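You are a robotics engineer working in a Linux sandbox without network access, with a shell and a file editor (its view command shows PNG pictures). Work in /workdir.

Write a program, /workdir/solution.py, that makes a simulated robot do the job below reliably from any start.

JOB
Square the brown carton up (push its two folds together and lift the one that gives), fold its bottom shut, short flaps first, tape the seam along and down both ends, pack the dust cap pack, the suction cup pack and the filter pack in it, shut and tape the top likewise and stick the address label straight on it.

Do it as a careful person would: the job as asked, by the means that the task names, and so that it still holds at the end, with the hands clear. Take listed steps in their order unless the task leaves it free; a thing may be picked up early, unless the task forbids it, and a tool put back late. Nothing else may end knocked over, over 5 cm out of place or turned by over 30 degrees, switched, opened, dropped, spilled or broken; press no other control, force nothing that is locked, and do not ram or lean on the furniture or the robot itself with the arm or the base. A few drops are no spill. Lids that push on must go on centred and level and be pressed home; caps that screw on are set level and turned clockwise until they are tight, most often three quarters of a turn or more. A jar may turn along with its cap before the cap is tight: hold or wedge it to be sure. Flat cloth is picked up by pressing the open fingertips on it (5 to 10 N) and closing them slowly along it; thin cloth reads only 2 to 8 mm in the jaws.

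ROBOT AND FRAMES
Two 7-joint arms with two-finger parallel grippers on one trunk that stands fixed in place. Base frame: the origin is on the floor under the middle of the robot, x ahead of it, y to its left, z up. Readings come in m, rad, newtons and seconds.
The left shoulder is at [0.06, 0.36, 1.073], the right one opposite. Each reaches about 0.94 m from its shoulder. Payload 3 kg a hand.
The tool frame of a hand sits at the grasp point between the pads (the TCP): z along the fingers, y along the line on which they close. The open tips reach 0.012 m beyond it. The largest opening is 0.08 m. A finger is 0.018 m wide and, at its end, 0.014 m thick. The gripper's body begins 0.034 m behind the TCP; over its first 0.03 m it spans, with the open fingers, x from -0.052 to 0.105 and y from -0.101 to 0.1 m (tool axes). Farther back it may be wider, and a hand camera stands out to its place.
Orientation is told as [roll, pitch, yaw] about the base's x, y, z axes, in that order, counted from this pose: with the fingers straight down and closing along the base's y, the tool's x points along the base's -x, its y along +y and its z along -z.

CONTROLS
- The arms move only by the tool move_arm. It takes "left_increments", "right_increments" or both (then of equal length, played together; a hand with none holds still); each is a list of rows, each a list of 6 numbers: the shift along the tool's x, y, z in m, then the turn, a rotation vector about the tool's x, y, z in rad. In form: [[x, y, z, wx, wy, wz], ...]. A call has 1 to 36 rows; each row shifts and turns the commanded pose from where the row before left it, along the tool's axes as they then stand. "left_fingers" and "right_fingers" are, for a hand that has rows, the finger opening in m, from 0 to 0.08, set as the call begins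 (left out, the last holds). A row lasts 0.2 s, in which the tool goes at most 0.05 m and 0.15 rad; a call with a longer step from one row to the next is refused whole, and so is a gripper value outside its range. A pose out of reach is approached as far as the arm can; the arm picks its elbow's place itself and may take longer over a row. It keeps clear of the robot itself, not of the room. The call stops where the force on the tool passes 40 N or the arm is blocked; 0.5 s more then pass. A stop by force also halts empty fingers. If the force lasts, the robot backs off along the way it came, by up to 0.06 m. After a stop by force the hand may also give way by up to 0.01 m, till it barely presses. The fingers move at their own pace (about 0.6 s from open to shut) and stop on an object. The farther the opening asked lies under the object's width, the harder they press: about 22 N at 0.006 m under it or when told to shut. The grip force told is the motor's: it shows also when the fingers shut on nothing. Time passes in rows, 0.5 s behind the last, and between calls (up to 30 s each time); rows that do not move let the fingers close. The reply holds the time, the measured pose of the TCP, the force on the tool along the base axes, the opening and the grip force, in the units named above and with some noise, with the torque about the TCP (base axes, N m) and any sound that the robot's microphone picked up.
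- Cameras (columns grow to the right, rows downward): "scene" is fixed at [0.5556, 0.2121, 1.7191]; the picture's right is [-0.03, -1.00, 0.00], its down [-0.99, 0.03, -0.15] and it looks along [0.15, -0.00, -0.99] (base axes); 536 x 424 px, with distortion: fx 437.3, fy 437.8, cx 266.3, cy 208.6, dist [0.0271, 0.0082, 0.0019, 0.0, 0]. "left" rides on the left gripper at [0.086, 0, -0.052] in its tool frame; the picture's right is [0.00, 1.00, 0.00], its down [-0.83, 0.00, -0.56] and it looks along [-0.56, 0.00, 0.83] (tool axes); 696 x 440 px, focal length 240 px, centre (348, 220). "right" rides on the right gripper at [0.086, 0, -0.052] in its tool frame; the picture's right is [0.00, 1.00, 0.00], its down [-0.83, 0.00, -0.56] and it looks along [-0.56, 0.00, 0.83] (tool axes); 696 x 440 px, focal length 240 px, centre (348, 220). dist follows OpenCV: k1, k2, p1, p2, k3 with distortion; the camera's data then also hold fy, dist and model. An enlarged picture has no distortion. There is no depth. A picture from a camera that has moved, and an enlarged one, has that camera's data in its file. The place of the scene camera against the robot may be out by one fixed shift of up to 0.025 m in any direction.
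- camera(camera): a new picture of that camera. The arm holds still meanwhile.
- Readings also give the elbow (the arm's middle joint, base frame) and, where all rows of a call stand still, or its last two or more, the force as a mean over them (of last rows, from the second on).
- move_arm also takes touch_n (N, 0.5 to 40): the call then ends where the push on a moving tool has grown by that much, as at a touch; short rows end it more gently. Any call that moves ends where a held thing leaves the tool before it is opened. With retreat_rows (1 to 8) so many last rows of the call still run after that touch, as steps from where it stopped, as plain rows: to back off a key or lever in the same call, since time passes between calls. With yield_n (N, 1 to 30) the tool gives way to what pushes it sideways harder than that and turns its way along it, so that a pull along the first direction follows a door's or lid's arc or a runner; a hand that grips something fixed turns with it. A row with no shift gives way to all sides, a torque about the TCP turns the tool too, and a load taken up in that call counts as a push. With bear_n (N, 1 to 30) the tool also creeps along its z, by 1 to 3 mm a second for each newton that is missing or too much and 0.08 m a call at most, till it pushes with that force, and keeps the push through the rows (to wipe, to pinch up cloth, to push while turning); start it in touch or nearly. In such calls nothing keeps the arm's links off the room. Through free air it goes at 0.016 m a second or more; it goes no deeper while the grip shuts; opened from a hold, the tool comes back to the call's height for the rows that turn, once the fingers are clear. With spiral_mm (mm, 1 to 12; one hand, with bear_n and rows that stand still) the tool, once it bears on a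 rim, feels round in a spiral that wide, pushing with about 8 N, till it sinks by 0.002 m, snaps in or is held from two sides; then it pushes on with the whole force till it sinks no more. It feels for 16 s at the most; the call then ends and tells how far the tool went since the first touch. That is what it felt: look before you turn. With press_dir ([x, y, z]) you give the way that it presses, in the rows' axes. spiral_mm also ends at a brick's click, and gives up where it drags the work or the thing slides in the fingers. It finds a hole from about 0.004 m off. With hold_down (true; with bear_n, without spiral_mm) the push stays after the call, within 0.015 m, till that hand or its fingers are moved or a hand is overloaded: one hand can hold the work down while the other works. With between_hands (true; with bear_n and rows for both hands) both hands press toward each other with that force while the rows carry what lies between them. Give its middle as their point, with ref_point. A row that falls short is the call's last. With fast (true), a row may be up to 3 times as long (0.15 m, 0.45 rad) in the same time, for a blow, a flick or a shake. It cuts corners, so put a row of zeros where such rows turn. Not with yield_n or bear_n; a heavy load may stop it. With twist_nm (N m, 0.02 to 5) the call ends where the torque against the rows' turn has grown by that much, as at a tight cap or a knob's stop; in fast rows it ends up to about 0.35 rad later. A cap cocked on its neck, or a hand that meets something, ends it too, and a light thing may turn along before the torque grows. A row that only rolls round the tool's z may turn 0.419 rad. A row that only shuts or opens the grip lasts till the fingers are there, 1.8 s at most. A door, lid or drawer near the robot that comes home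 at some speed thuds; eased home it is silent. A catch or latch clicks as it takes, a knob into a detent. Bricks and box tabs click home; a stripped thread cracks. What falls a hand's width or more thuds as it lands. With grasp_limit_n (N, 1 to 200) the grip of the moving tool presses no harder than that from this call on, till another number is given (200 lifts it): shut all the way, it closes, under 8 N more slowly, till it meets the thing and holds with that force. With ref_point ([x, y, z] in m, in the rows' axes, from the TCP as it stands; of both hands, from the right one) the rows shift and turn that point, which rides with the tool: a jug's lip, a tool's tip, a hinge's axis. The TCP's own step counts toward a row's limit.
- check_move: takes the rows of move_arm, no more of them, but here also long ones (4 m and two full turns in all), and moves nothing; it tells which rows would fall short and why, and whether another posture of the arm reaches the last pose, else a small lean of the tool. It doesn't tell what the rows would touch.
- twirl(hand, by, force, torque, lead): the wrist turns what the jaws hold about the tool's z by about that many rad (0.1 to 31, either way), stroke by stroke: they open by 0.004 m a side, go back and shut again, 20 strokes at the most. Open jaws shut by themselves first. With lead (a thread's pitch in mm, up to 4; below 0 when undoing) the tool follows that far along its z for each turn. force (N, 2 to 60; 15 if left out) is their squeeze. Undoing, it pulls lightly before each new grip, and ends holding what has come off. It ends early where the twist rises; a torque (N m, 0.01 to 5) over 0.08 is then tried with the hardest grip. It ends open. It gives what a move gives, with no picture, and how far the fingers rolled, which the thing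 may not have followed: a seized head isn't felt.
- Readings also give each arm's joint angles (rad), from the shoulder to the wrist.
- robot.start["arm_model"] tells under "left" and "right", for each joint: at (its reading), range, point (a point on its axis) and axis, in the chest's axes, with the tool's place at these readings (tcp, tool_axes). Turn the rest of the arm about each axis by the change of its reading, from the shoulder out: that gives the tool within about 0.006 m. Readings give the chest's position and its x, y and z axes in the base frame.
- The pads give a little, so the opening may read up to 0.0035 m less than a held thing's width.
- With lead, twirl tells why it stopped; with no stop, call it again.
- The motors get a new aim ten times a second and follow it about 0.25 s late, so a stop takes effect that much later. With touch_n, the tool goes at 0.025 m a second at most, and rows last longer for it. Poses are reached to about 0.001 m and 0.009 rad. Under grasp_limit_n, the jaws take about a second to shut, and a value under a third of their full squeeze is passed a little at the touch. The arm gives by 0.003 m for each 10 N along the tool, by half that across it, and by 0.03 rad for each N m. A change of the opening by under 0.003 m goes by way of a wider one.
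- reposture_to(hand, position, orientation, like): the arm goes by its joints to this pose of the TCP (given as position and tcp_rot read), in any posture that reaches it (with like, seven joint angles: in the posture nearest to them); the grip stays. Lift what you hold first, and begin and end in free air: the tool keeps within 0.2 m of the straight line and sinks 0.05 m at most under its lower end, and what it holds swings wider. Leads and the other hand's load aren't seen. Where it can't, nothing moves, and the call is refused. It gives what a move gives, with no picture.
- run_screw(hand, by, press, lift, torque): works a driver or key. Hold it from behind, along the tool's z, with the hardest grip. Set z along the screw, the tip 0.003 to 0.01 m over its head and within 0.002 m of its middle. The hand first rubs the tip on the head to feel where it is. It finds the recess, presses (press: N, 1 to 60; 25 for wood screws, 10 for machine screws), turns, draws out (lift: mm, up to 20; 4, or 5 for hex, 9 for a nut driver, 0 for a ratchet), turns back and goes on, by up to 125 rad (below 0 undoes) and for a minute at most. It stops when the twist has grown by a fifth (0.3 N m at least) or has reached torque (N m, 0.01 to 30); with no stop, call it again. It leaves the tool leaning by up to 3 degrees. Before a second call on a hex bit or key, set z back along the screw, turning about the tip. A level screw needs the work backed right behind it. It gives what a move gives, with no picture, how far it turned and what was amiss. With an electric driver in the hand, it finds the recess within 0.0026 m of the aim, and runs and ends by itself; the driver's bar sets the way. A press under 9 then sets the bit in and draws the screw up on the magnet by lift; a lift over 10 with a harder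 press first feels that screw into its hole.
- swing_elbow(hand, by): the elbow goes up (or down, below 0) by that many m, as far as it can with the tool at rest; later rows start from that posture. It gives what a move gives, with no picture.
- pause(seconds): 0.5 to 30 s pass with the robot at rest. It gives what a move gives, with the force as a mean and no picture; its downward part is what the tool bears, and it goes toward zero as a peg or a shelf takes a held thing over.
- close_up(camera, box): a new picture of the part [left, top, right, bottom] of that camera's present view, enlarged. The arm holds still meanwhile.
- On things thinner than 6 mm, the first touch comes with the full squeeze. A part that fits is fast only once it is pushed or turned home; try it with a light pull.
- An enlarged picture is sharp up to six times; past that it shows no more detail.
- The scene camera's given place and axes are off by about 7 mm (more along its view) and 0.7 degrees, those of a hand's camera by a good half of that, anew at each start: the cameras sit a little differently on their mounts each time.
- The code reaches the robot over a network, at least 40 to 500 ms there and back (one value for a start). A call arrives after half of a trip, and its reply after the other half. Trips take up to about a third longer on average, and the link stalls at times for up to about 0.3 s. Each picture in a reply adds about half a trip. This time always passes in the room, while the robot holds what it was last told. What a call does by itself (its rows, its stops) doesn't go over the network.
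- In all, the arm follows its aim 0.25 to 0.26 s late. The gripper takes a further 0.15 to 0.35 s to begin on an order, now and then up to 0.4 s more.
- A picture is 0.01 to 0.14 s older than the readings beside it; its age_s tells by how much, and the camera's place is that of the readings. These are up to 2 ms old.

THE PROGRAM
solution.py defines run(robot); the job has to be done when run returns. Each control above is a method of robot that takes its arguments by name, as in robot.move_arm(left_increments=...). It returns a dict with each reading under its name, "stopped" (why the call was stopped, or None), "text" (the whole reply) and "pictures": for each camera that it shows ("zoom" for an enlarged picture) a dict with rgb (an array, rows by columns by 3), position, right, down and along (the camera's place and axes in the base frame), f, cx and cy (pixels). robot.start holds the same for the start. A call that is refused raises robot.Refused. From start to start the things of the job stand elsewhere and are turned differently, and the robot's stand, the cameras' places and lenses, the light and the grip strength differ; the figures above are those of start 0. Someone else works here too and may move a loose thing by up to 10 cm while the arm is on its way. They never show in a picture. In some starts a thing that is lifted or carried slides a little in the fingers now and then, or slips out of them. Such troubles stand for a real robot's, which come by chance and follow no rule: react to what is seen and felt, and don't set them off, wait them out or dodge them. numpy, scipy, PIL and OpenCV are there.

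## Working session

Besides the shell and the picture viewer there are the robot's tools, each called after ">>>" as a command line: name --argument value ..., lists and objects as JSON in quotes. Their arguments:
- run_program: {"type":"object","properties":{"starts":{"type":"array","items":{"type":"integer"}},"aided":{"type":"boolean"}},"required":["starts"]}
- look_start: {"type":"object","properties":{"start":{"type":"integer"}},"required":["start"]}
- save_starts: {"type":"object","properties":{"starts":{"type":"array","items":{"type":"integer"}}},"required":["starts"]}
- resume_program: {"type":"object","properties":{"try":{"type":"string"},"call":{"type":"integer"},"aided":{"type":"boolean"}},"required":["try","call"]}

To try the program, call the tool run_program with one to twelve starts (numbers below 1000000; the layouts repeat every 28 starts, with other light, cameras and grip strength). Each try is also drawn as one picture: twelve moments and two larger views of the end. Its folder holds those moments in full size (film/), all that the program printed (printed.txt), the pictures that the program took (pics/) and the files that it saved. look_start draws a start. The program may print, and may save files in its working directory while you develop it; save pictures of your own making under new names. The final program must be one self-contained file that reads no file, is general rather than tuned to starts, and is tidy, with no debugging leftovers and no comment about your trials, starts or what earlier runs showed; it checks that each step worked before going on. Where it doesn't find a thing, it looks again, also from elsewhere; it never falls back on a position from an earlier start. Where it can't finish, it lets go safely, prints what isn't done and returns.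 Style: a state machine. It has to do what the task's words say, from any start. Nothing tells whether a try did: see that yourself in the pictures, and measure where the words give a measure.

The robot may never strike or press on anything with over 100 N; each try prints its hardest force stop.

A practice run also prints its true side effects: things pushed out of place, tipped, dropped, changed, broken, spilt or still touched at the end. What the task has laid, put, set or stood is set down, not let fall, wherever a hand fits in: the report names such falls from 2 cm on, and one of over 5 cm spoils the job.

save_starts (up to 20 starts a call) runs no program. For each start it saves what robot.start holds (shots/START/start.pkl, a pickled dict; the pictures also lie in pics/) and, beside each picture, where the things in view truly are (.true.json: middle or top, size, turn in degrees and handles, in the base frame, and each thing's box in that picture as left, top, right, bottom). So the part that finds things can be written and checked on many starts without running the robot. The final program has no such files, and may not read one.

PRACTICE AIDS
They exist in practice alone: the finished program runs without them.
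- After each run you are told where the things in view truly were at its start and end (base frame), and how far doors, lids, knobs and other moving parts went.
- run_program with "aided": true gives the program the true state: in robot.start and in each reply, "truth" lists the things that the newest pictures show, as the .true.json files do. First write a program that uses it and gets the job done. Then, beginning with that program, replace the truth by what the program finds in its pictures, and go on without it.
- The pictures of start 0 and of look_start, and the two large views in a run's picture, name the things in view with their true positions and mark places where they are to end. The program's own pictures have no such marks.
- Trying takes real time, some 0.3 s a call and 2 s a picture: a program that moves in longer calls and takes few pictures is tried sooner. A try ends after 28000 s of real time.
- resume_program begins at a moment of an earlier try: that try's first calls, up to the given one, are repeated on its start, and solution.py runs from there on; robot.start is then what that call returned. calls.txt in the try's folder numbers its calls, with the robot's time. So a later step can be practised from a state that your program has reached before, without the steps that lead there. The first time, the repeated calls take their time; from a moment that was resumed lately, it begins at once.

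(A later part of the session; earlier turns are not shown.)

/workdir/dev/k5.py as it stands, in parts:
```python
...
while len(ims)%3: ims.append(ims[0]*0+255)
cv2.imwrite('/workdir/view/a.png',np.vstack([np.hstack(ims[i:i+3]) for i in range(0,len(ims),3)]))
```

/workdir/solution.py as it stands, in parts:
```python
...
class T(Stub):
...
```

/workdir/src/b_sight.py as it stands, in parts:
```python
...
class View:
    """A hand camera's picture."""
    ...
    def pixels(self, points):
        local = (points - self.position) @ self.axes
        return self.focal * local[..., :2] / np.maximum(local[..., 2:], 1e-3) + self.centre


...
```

```bash
cd /workdir; ls runs/07[1-9]*/*.pkl | grep -v state | awk -F/ '{printf "%s/%s ", $2,$3} END {print ""}' | fold -w 200; ls shots/0 shots/0/pics; du -sh runs; df -h /workdir | tail -1
```

```text
071_start0/d005_survey.pkl 071_start0/d008_pack.pkl 072_start0/d005_survey.pkl 072_start0/d008_pack.pkl 072_start0/d019_flat.pkl 072_start0/d026_flat.pkl 072_start0/d029_flat.pkl 072_start0/d036_flat.
pkl 072_start0/d039_flat.pkl 072_start0/d046_flat.pkl 072_start0/d049_pack.pkl 072_start0/d057_pack.pkl 072_start0/d060_pack.pkl 072_start0/d068_pack.pkl 072_start0/d071_pack.pkl 072_start0/d079_pack.
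pkl 072_start0/d082_pack.pkl 072_start0/d093_flat.pkl 072_start0/d130_carton.pkl 074_start0/d093_flat.pkl 074_start0/d129_carton.pkl 075_start0/d005_survey.pkl 075_start0/d008_pack.pkl 075_start0/d019
_flat.pkl 075_start0/d026_flat.pkl 075_start0/d029_flat.pkl 075_start0/d036_flat.pkl 075_start0/d039_pack.pkl 075_start0/d047_pack.pkl 075_start0/d050_pack.pkl 075_start0/d058_pack.pkl 075_start0/d069
_flat.pkl 075_start0/d107_carton.pkl 075_start0/d119_carton.pkl 075_start0/d131_carton.pkl 075_start0/d155_carton.pkl 075_start0/d157_gun.pkl 075_start0/d161_handle0.pkl 075_start0/d165_handle.pkl 075
_start0/d194_handle.pkl 075_start0/d201_carton.pkl 075_start0/d213_carton.pkl 075_start0/d223_carton.pkl 075_start0/d235_carton.pkl 075_start0/d247_carton.pkl 075_start0/d258_carton.pkl 075_start0/d26
1_pack.pkl 075_start0/d267_inside.pkl 075_start0/d275_inside.pkl 075_start0/d278_pack.pkl 075_start0/d284_inside.pkl 075_start0/d292_inside.pkl 075_start0/d295_pack.pkl 075_start0/d301_inside.pkl 075_
start0/d309_inside.pkl 075_start0/d312_carton.pkl 075_start0/d337_carton.pkl 075_start0/d339_gun.pkl 075_start0/d343_handle0.pkl 075_start0/d347_handle.pkl 075_start0/d373_handle.pkl 075_start0/d380_c
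arton.pkl 075_start0/d383_label.pkl 075_start0/d391_held_label.pkl 076_start0/d155_carton.pkl 076_start0/d157_gun.pkl 076_start0/d161_handle0.pkl 076_start0/d165_handle.pkl 077_start0/d005_survey.pkl 
077_start0/d008_pack.pkl 077_start0/d019_flat.pkl 077_start0/d026_flat.pkl 077_start0/d029_flat.pkl 077_start0/d036_flat.pkl 077_start0/d039_pack.pkl 077_start0/d047_pack.pkl 077_start0/d058_flat.pkl 
077_start0/d096_carton.pkl 077_start10/d005_survey.pkl 077_start10/d008_flat.pkl 077_start10/d015_flat.pkl 077_start10/d018_pack.pkl 077_start10/d029_flat.pkl 077_start10/d067_carton.pkl 077_start10/d
079_carton.pkl 077_start10/d091_carton.pkl 077_start10/d115_carton.pkl 077_start10/d117_gun.pkl 077_start10/d121_handle0.pkl 077_start10/d125_handle.pkl 077_start10/d153_handle.pkl 077_start18/d006_su
rvey.pkl 077_start18/d009_flat.pkl 077_start18/d016_flat.pkl 077_start18/d019_pack.pkl 077_start18/d030_pack.pkl 077_start18/d038_pack.pkl 077_start18/d041_pack.pkl 077_start18/d052_flat.pkl 077_start
18/d090_carton.pkl 077_start18/d105_carton.pkl 077_start18/d117_carton.pkl 077_start18/d141_carton.pkl 077_start18/d143_gun.pkl 077_start18/d147_handle0.pkl 077_start18/d151_handle.pkl 077_start23/d00
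6_survey.pkl 077_start23/d009_flat.pkl 077_start23/d016_flat.pkl 077_start23/d019_pack.pkl 077_start23/d030_flat.pkl 077_start23/d068_carton.pkl 077_start23/d082_carton.pkl 077_start23/d094_carton.pkl
 077_start23/d118_carton.pkl 077_start23/d120_gun.pkl 077_start23/d124_handle0.pkl 077_start23/d128_handle.pkl 077_start3/d005_survey.pkl 077_start3/d008_flat.pkl 077_start3/d015_flat.pkl 077_start3/d
018_pack.pkl 077_start3/d029_pack.pkl 077_start3/d040_pack.pkl 077_start3/d051_flat.pkl 077_start3/d089_carton.pkl 077_start3/d101_carton.pkl 077_start3/d113_carton.pkl 077_start3/d137_carton.pkl 077_
start3/d139_gun.pkl 077_start3/d143_handle0.pkl 077_start3/d147_handle.pkl 077_start3/d175_handle.pkl 077_start5/d006_survey.pkl 077_start6/d005_survey.pkl 077_start6/d008_flat.pkl 077_start6/d015_fla
t.pkl 077_start6/d018_pack.pkl 077_start6/d030_pack.pkl 077_start6/d039_pack.pkl 077_start6/d050_flat.pkl 077_start6/d088_carton.pkl 077_start6/d100_carton.pkl 077_start6/d112_carton.pkl 077_start6/d1
36_carton.pkl 077_start6/d138_gun.pkl 077_start6/d142_handle0.pkl 077_start6/d146_handle.pkl 077_start6/d174_handle.pkl 077_start8/d006_survey.pkl 077_start8/d009_pack.pkl 077_start8/d020_pack.pkl 078
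_start10/d116_gun.pkl 078_start10/d124_handle.pkl 078_start10/d165_handle.pkl 079_start0/d006_gun.pkl 079_start0/d010_handle0.pkl 079_start0/d011_handle.pkl 079_start0/d015_handle.pkl 079_start0/d023_
handle.pkl 079_start0/d030_gun.pkl 079_start0/d034_handle0.pkl 079_start0/d035_handle.pkl 079_start0/d039_handle.pkl 079_start0/d047_handle.pkl 079_start5/d006_gun.pkl 079_start5/d015_handle0.pkl 079_
start5/d016_handle.pkl 079_start5/d020_handle.pkl 079_start5/d029_handle.pkl 079_start5/d036_gun.pkl 079_start5/d040_handle0.pkl 079_start5/d041_handle.pkl 079_start5/d045_handle.pkl 079_start5/d054_h
andle.pkl 
shots/0:
pics
start.pkl

shots/0/pics:
000_left.json
000_left.png
000_left.true.json
000_right.json
000_right.png
000_right.true.json
000_scene.json
000_scene.png
000_scene.true.json
884M	runs
/dev/vda        252G  2.4G   79G   3% /
```

```bash
cd /workdir; cat > dev/dm.py <<'E'
from dv import *
import warnings; warnings.simplefilter('ignore')
def mkview(d):
    v=View.__new__(View); v.__dict__.update(d); return v
def load(f):
    d=pickle.load(open(f,'rb')); d['views']={k:mkview(v) for k,v in d['views'].items()}; d['f']=f; d['name']=f.split('/')[-2].replace('_start','s')+'/'+f.split('/')[-1][1:4]; return d
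def dumps(tag,pat='0[7-9]*'): return [load(f) for f in sorted(glob.glob('/workdir/runs/%s/d???_%s.pkl'%(pat,tag)))]
def sheet(ims,cols,w,names=None,out='/workdir/view/a.png'):
    L=[]
    for i,im in enumerate(ims):
        im=np.ascontiguousarray(np.clip(im,0,255).astype(np.uint8)); 
        if im.ndim==2: im=np.dstack([im]*3)
        im=cv2.resize(im,(w,int(im.shape[0]*w/im.shape[1])),interpolation=cv2.INTER_AREA)
        if names: cv2.putText(im,names[i],(4,14),0,0.45,(255,255,0),1)
        L.append(im)
    rows=[]
    for i in range(0,len(L),cols):
        r=L[i:i+cols]; h=max(x.shape[0] for x in r)
        rows.append(np.hstack([np.pad(x,((0,h-x.shape[0]),(0,0),(0,0))) for x in r]+[np.zeros((h,w,3),np.uint8)]*(cols-len(r))))
    cv2.imwrite(out,np.vstack(rows)[:,:,::-1])
E
cd /tmp; python3 -c "
import sys; sys.path.insert(0,'/workdir/dev')
from dm import *
D=dumps('survey','077*')
ims=[];n=[]
for d in D[:1]+D[4:7]:
    for k in ('left','right'): ims.append(d['views'][k].rgb); n.append(d['name']+k)
sheet(ims,2,696,n)
print(D[0]['views']['left_pads'].rgb.shape,D[0]['views']['left_pads'].focal)
"
```

```text
(440, 696, 3) 418.8
```

View /workdir/view/a.png

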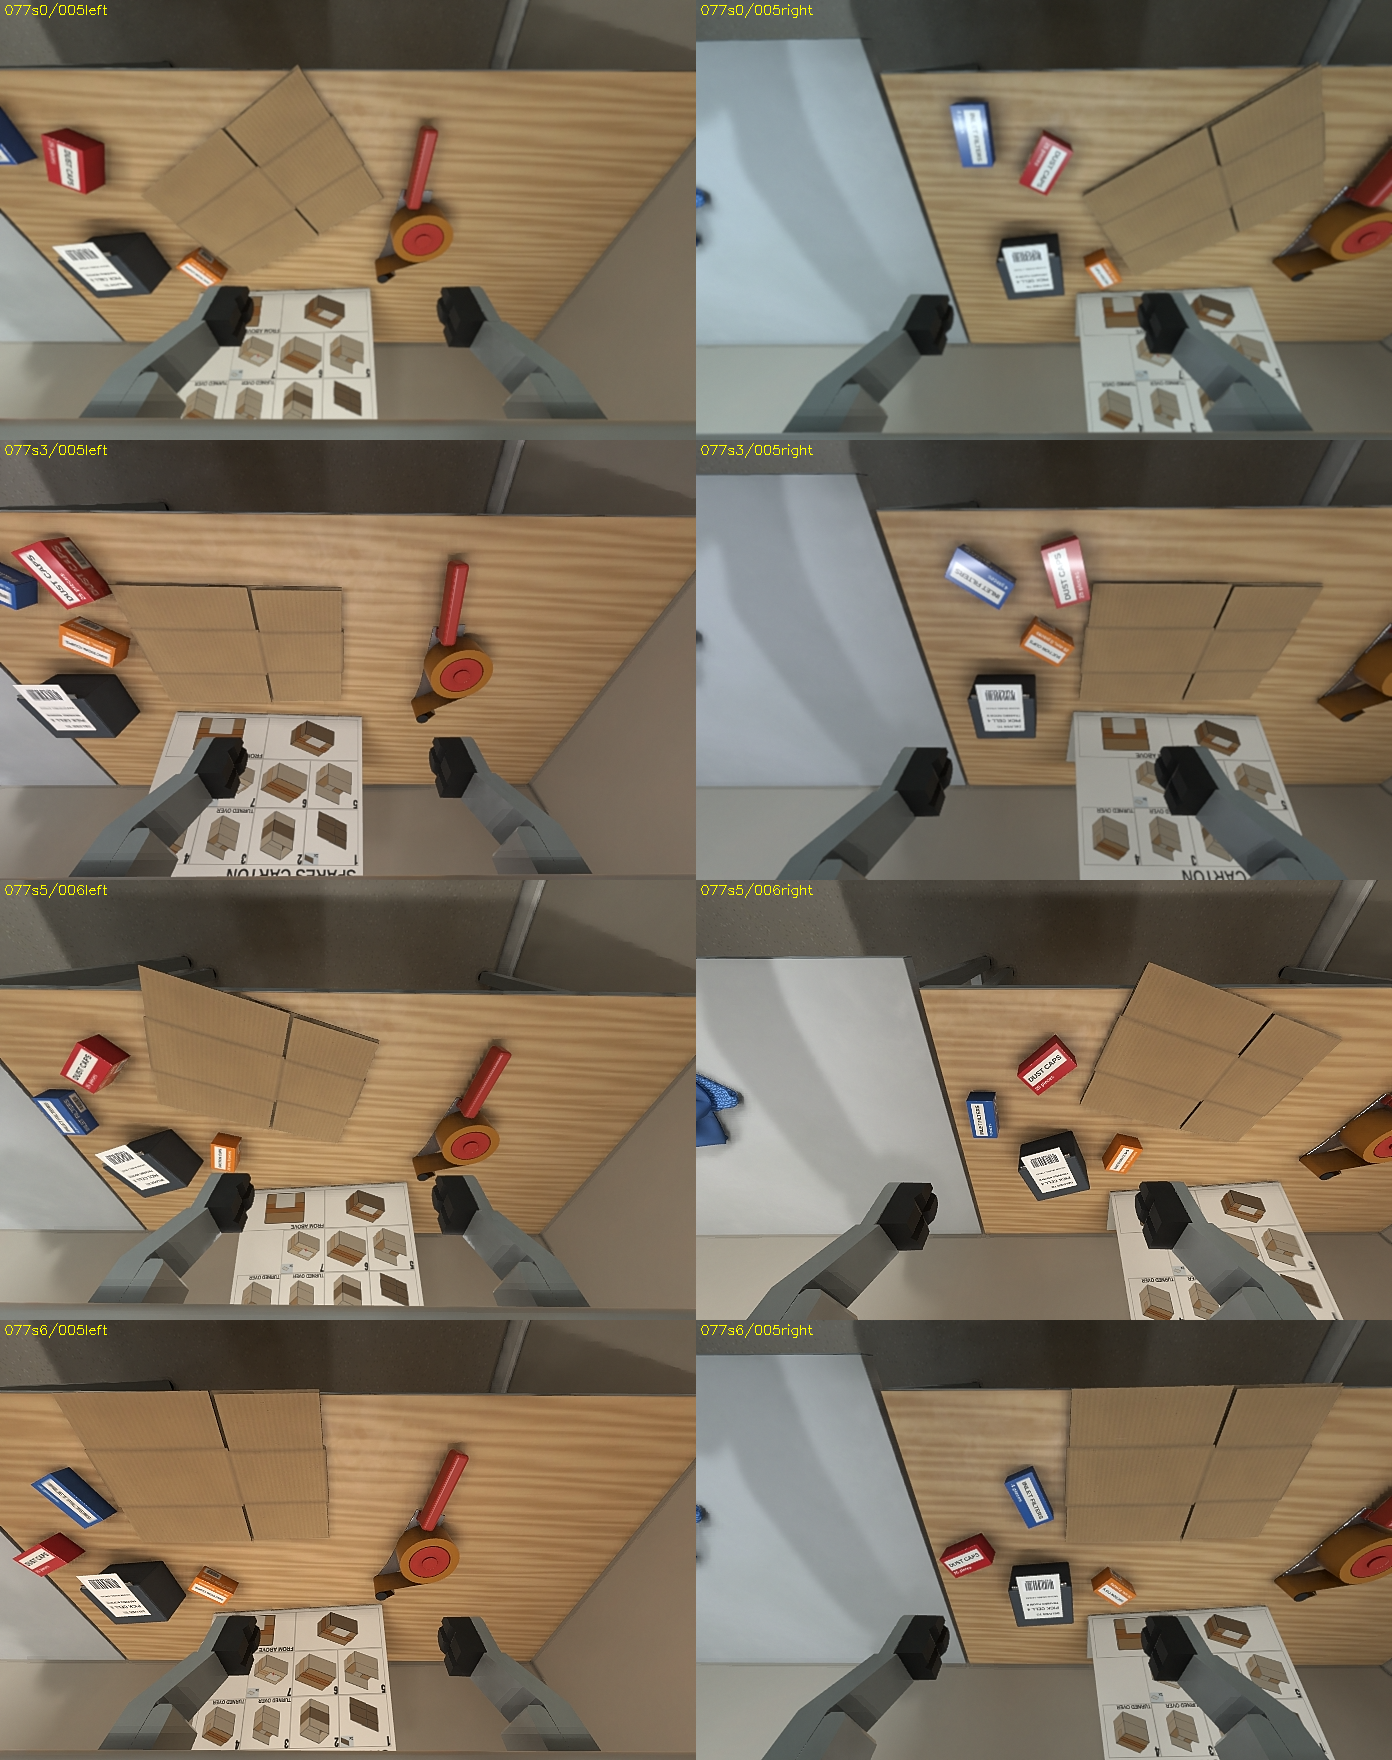

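```bash
cd /tmp; python3 -c "
import sys; sys.path.insert(0,'/workdir/dev')
from dm import *
D=dumps('carton','075*')
ims=[];n=[]
for d in D:
    for k in d['views']: ims.append(d['views'][k].rgb); n.append(d['name']+k)
sheet(ims,4,440,n)
"
```

```text
(no output)
```

View /workdir/view/a.png

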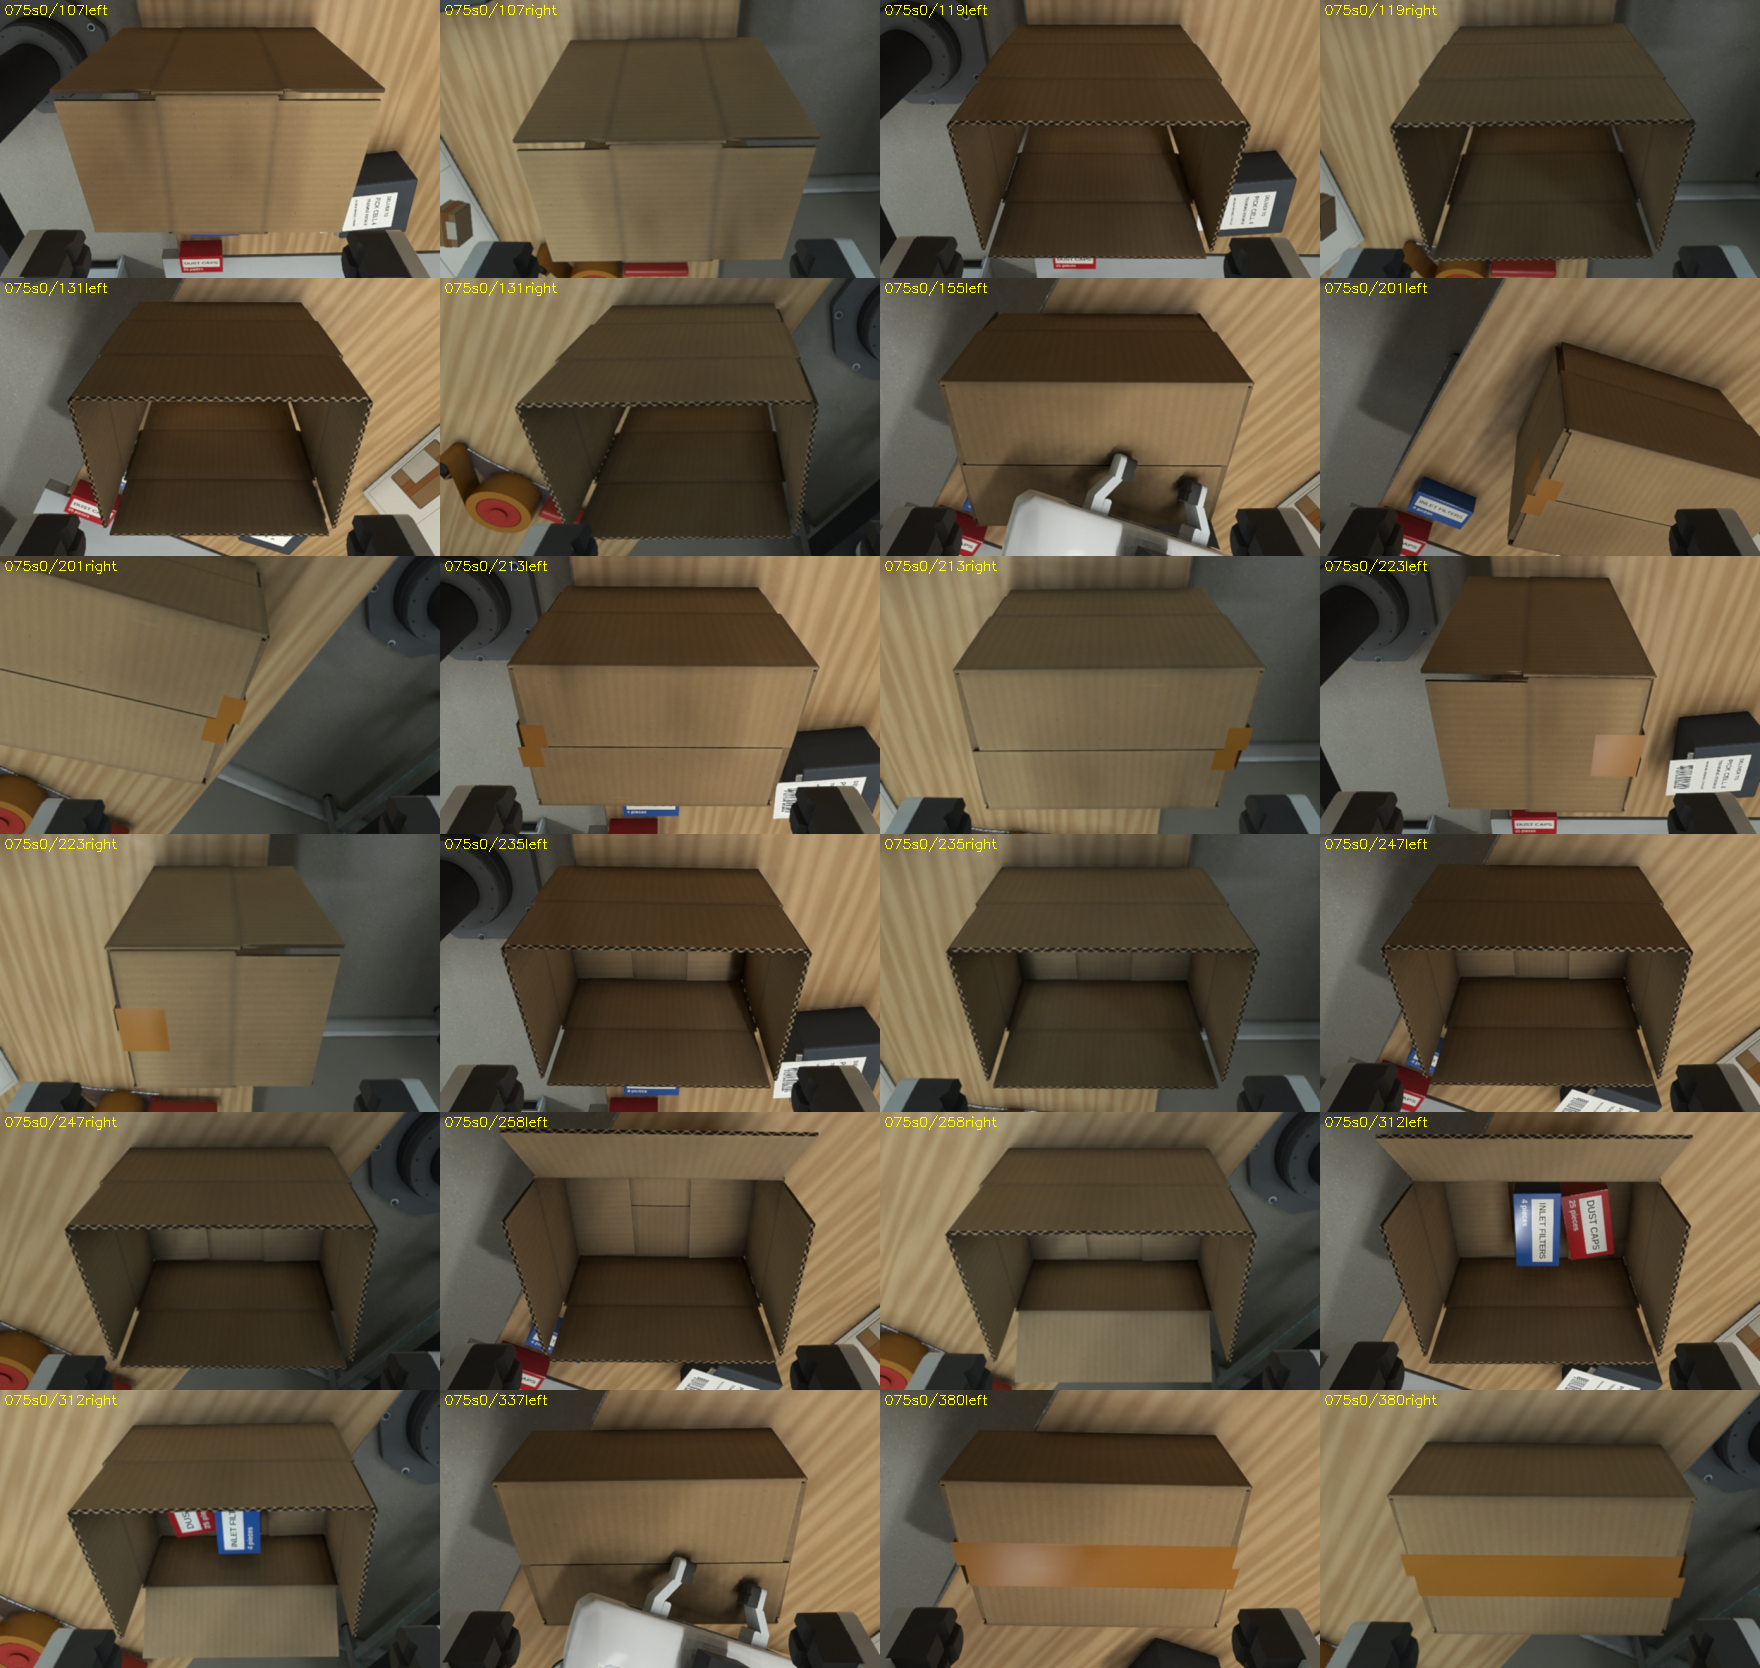

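```bash
cd /tmp; cat >> /workdir/dev/dm.py <<'E'
import json
def shots(ks=range(36)):
    for k in ks:
        st=pickle.load(open('/workdir/shots/%d/start.pkl'%k,'rb')); T={}
        for c in ('scene','left','right'):
            j=json.load(open('/workdir/shots/%d/pics/000_%s.true.json'%(k,c)))
            for t in (j if isinstance(j,list) else j.get('things',j.get('truth'))): T[t['name']]=t
        poses={h:(vec(*st[h+'_position']),Rotation.from_euler('xyz',st[h+'_tcp_rot']).as_matrix()@FINGERS_DOWN) for h in HANDS}
        yield dict(name='sh%d'%k,truth=T,poses=poses,pics=st['pictures'],start=st,k=k)
E
python3 -c "
import sys; sys.path.insert(0,'/workdir/dev')
from dm import *
S=list(shots())
print(S[0]['truth'].keys()); print(S[0]['pics']['left'].keys()); print({k:v for k,v in S[0]['pics']['left'].items() if k!='rgb'})
sheet([s['pics'][h]['rgb'] for s in S[12:30] for h in ('right',)],3,580,[s['name'] for s in S[12:30]])
"; grep -h "pack off" /workdir/runs/07*/log.txt
```

```text
dict_keys(['brown carton', 'dust cap pack', 'brown carton inside', 'suction cup pack', 'filter pack', 'address label', 'brown carton left bottom flap', 'brown carton front bottom flap', 'brown carton left wall', 'brown carton right bottom flap', 'brown carton back bottom flap', 'brown carton left top flap'])
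dict_keys(['position', 'right', 'down', 'along', 'f', 'cx', 'cy', 'age_s', 'rgb'])
{'position': array([0.353, 0.435, 1.123]), 'right': array([0.001, 1.   , 0.001]), 'down': array([ 0.827, -0.002,  0.562]), 'along': array([ 0.562,  0.001, -0.827]), 'f': 240.1, 'cx': 348.0, 'cy': 220.0, 'age_s': 0.044}
pack off [-0.037  0.008  0.   ] 14
```

View /workdir/view/a.png

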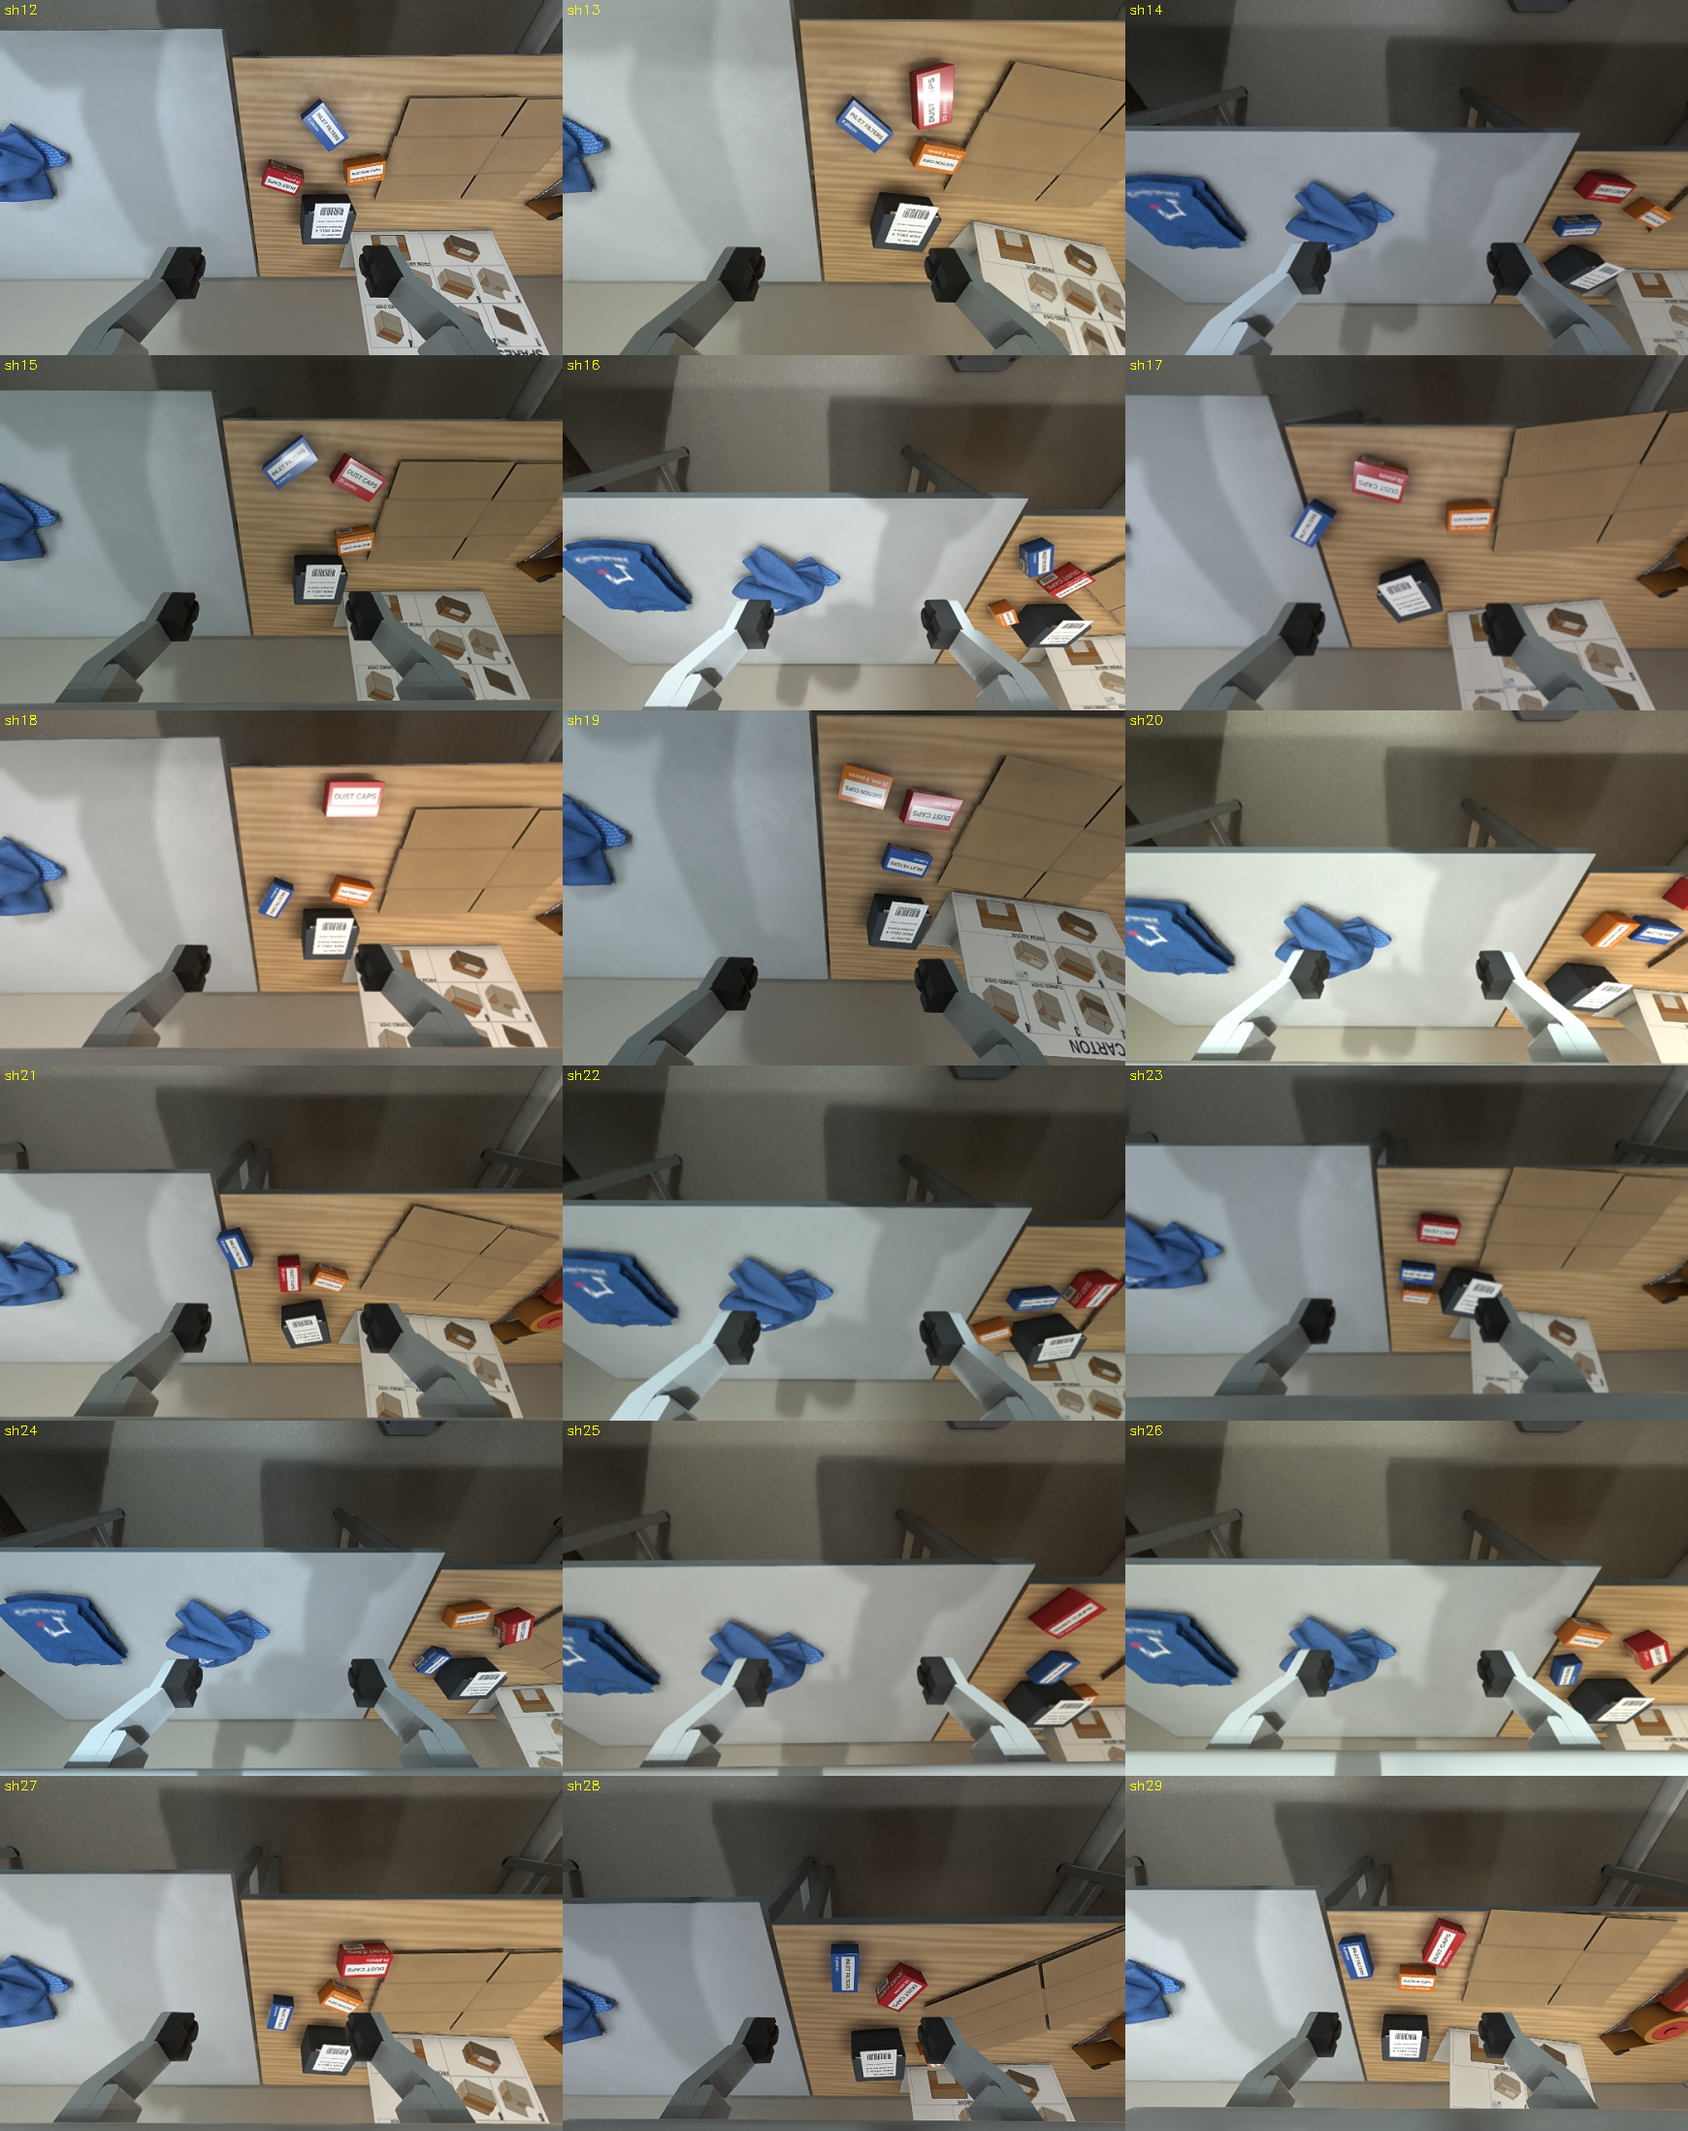

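```bash
cd /tmp; python3 -c "
import sys; sys.path.insert(0,'/workdir/dev')
from dm import *
D=dumps('flat','077*')[::4][:6]+dumps('pack','077*')[::3][:6]+dumps('gun','079*')[1:3]+dumps('label')+dumps('held_label')+dumps('handle0','079*')[:1]+dumps('handle','079_start0')[1:3]+dumps('handle','079_start5')[1:2]+dumps('inside')[:6:2]
ims=[];n=[]
for d in D:
    for k in d['views']: ims.append(d['views'][k].rgb); n.append(d['name']+d['tag'])
sheet(ims,4,440,n)
"
```

```text
(no output)
```

View /workdir/view/a.png

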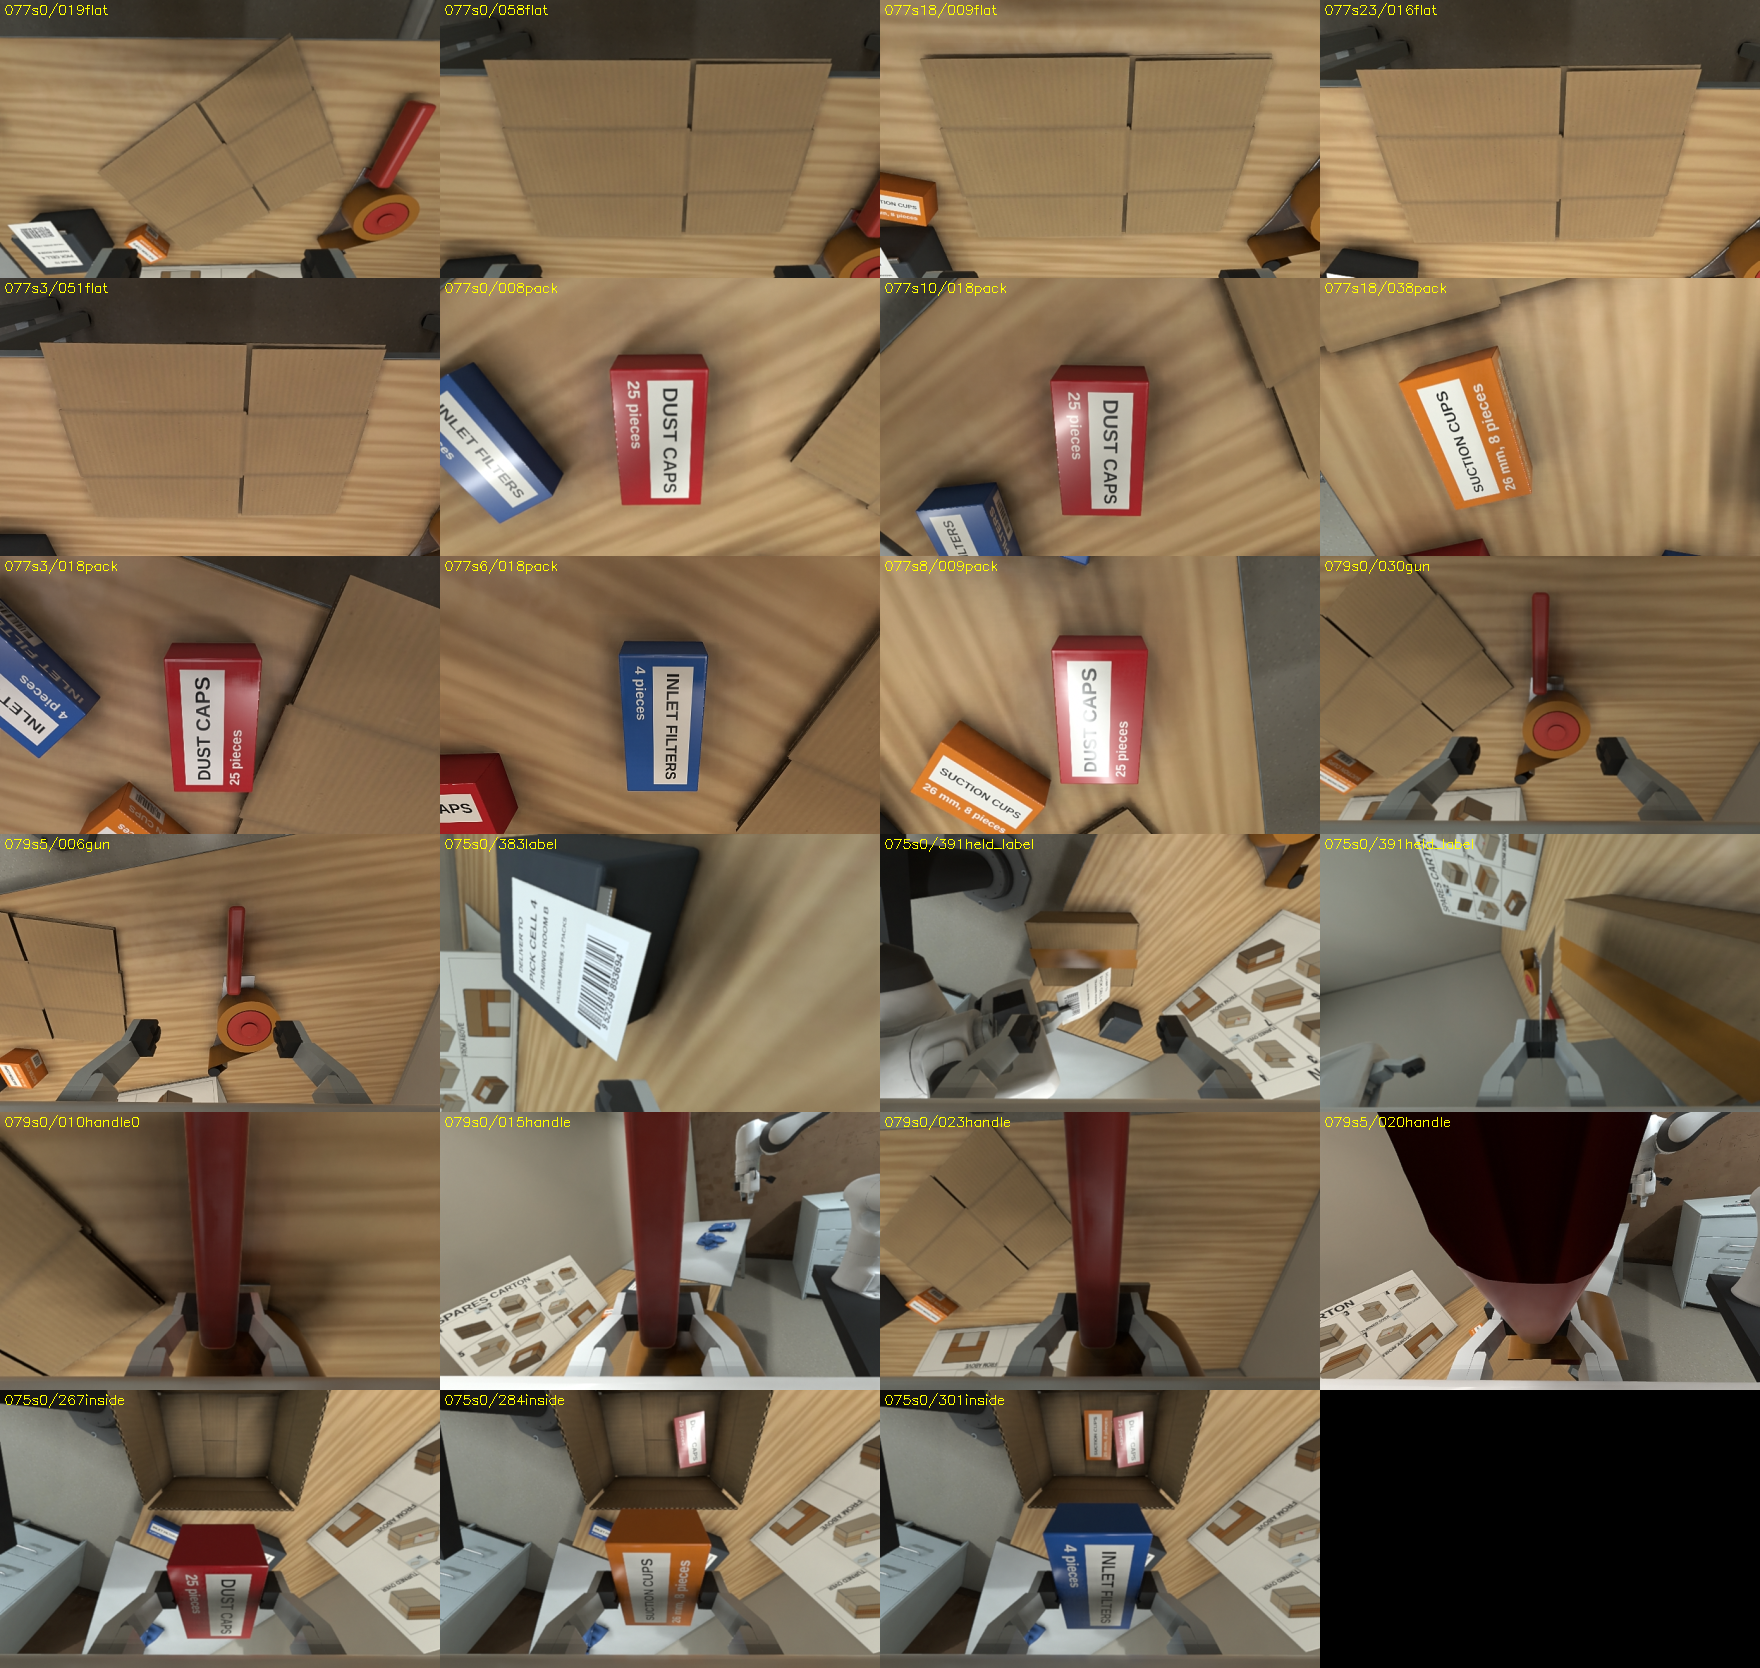

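```bash
cd /tmp; python3 -c "
import sys; sys.path.insert(0,'/workdir/dev')
from dm import *
D=dumps('survey','077*')
ims=[];n=[]
for d in D[:1]+D[4:7]:
  for h in HANDS:
    v=d['views'][h+'_pads']; im=(255*(v.rgb/255.)**.55).astype(np.uint8).copy(); p,R=d['poses'][h]
    for sg in (-1,1):
      P=p+np.array([(x,sg*y,z) for x in(.009,-.009) for y in(.04,.054) for z in(.012,-.012)])@R.T
      for i,q in enumerate(v.pixels(P)): cv2.circle(im,tuple(int(t) for t in q),2,(255,0,0) if i<4 else (0,255,0),-1)
    ims.append(im[120:340]); n.append(d['name']+h+str(d['gaps'][h]))
sheet(ims,2,696,n)
"
```

```text
(no output)
```

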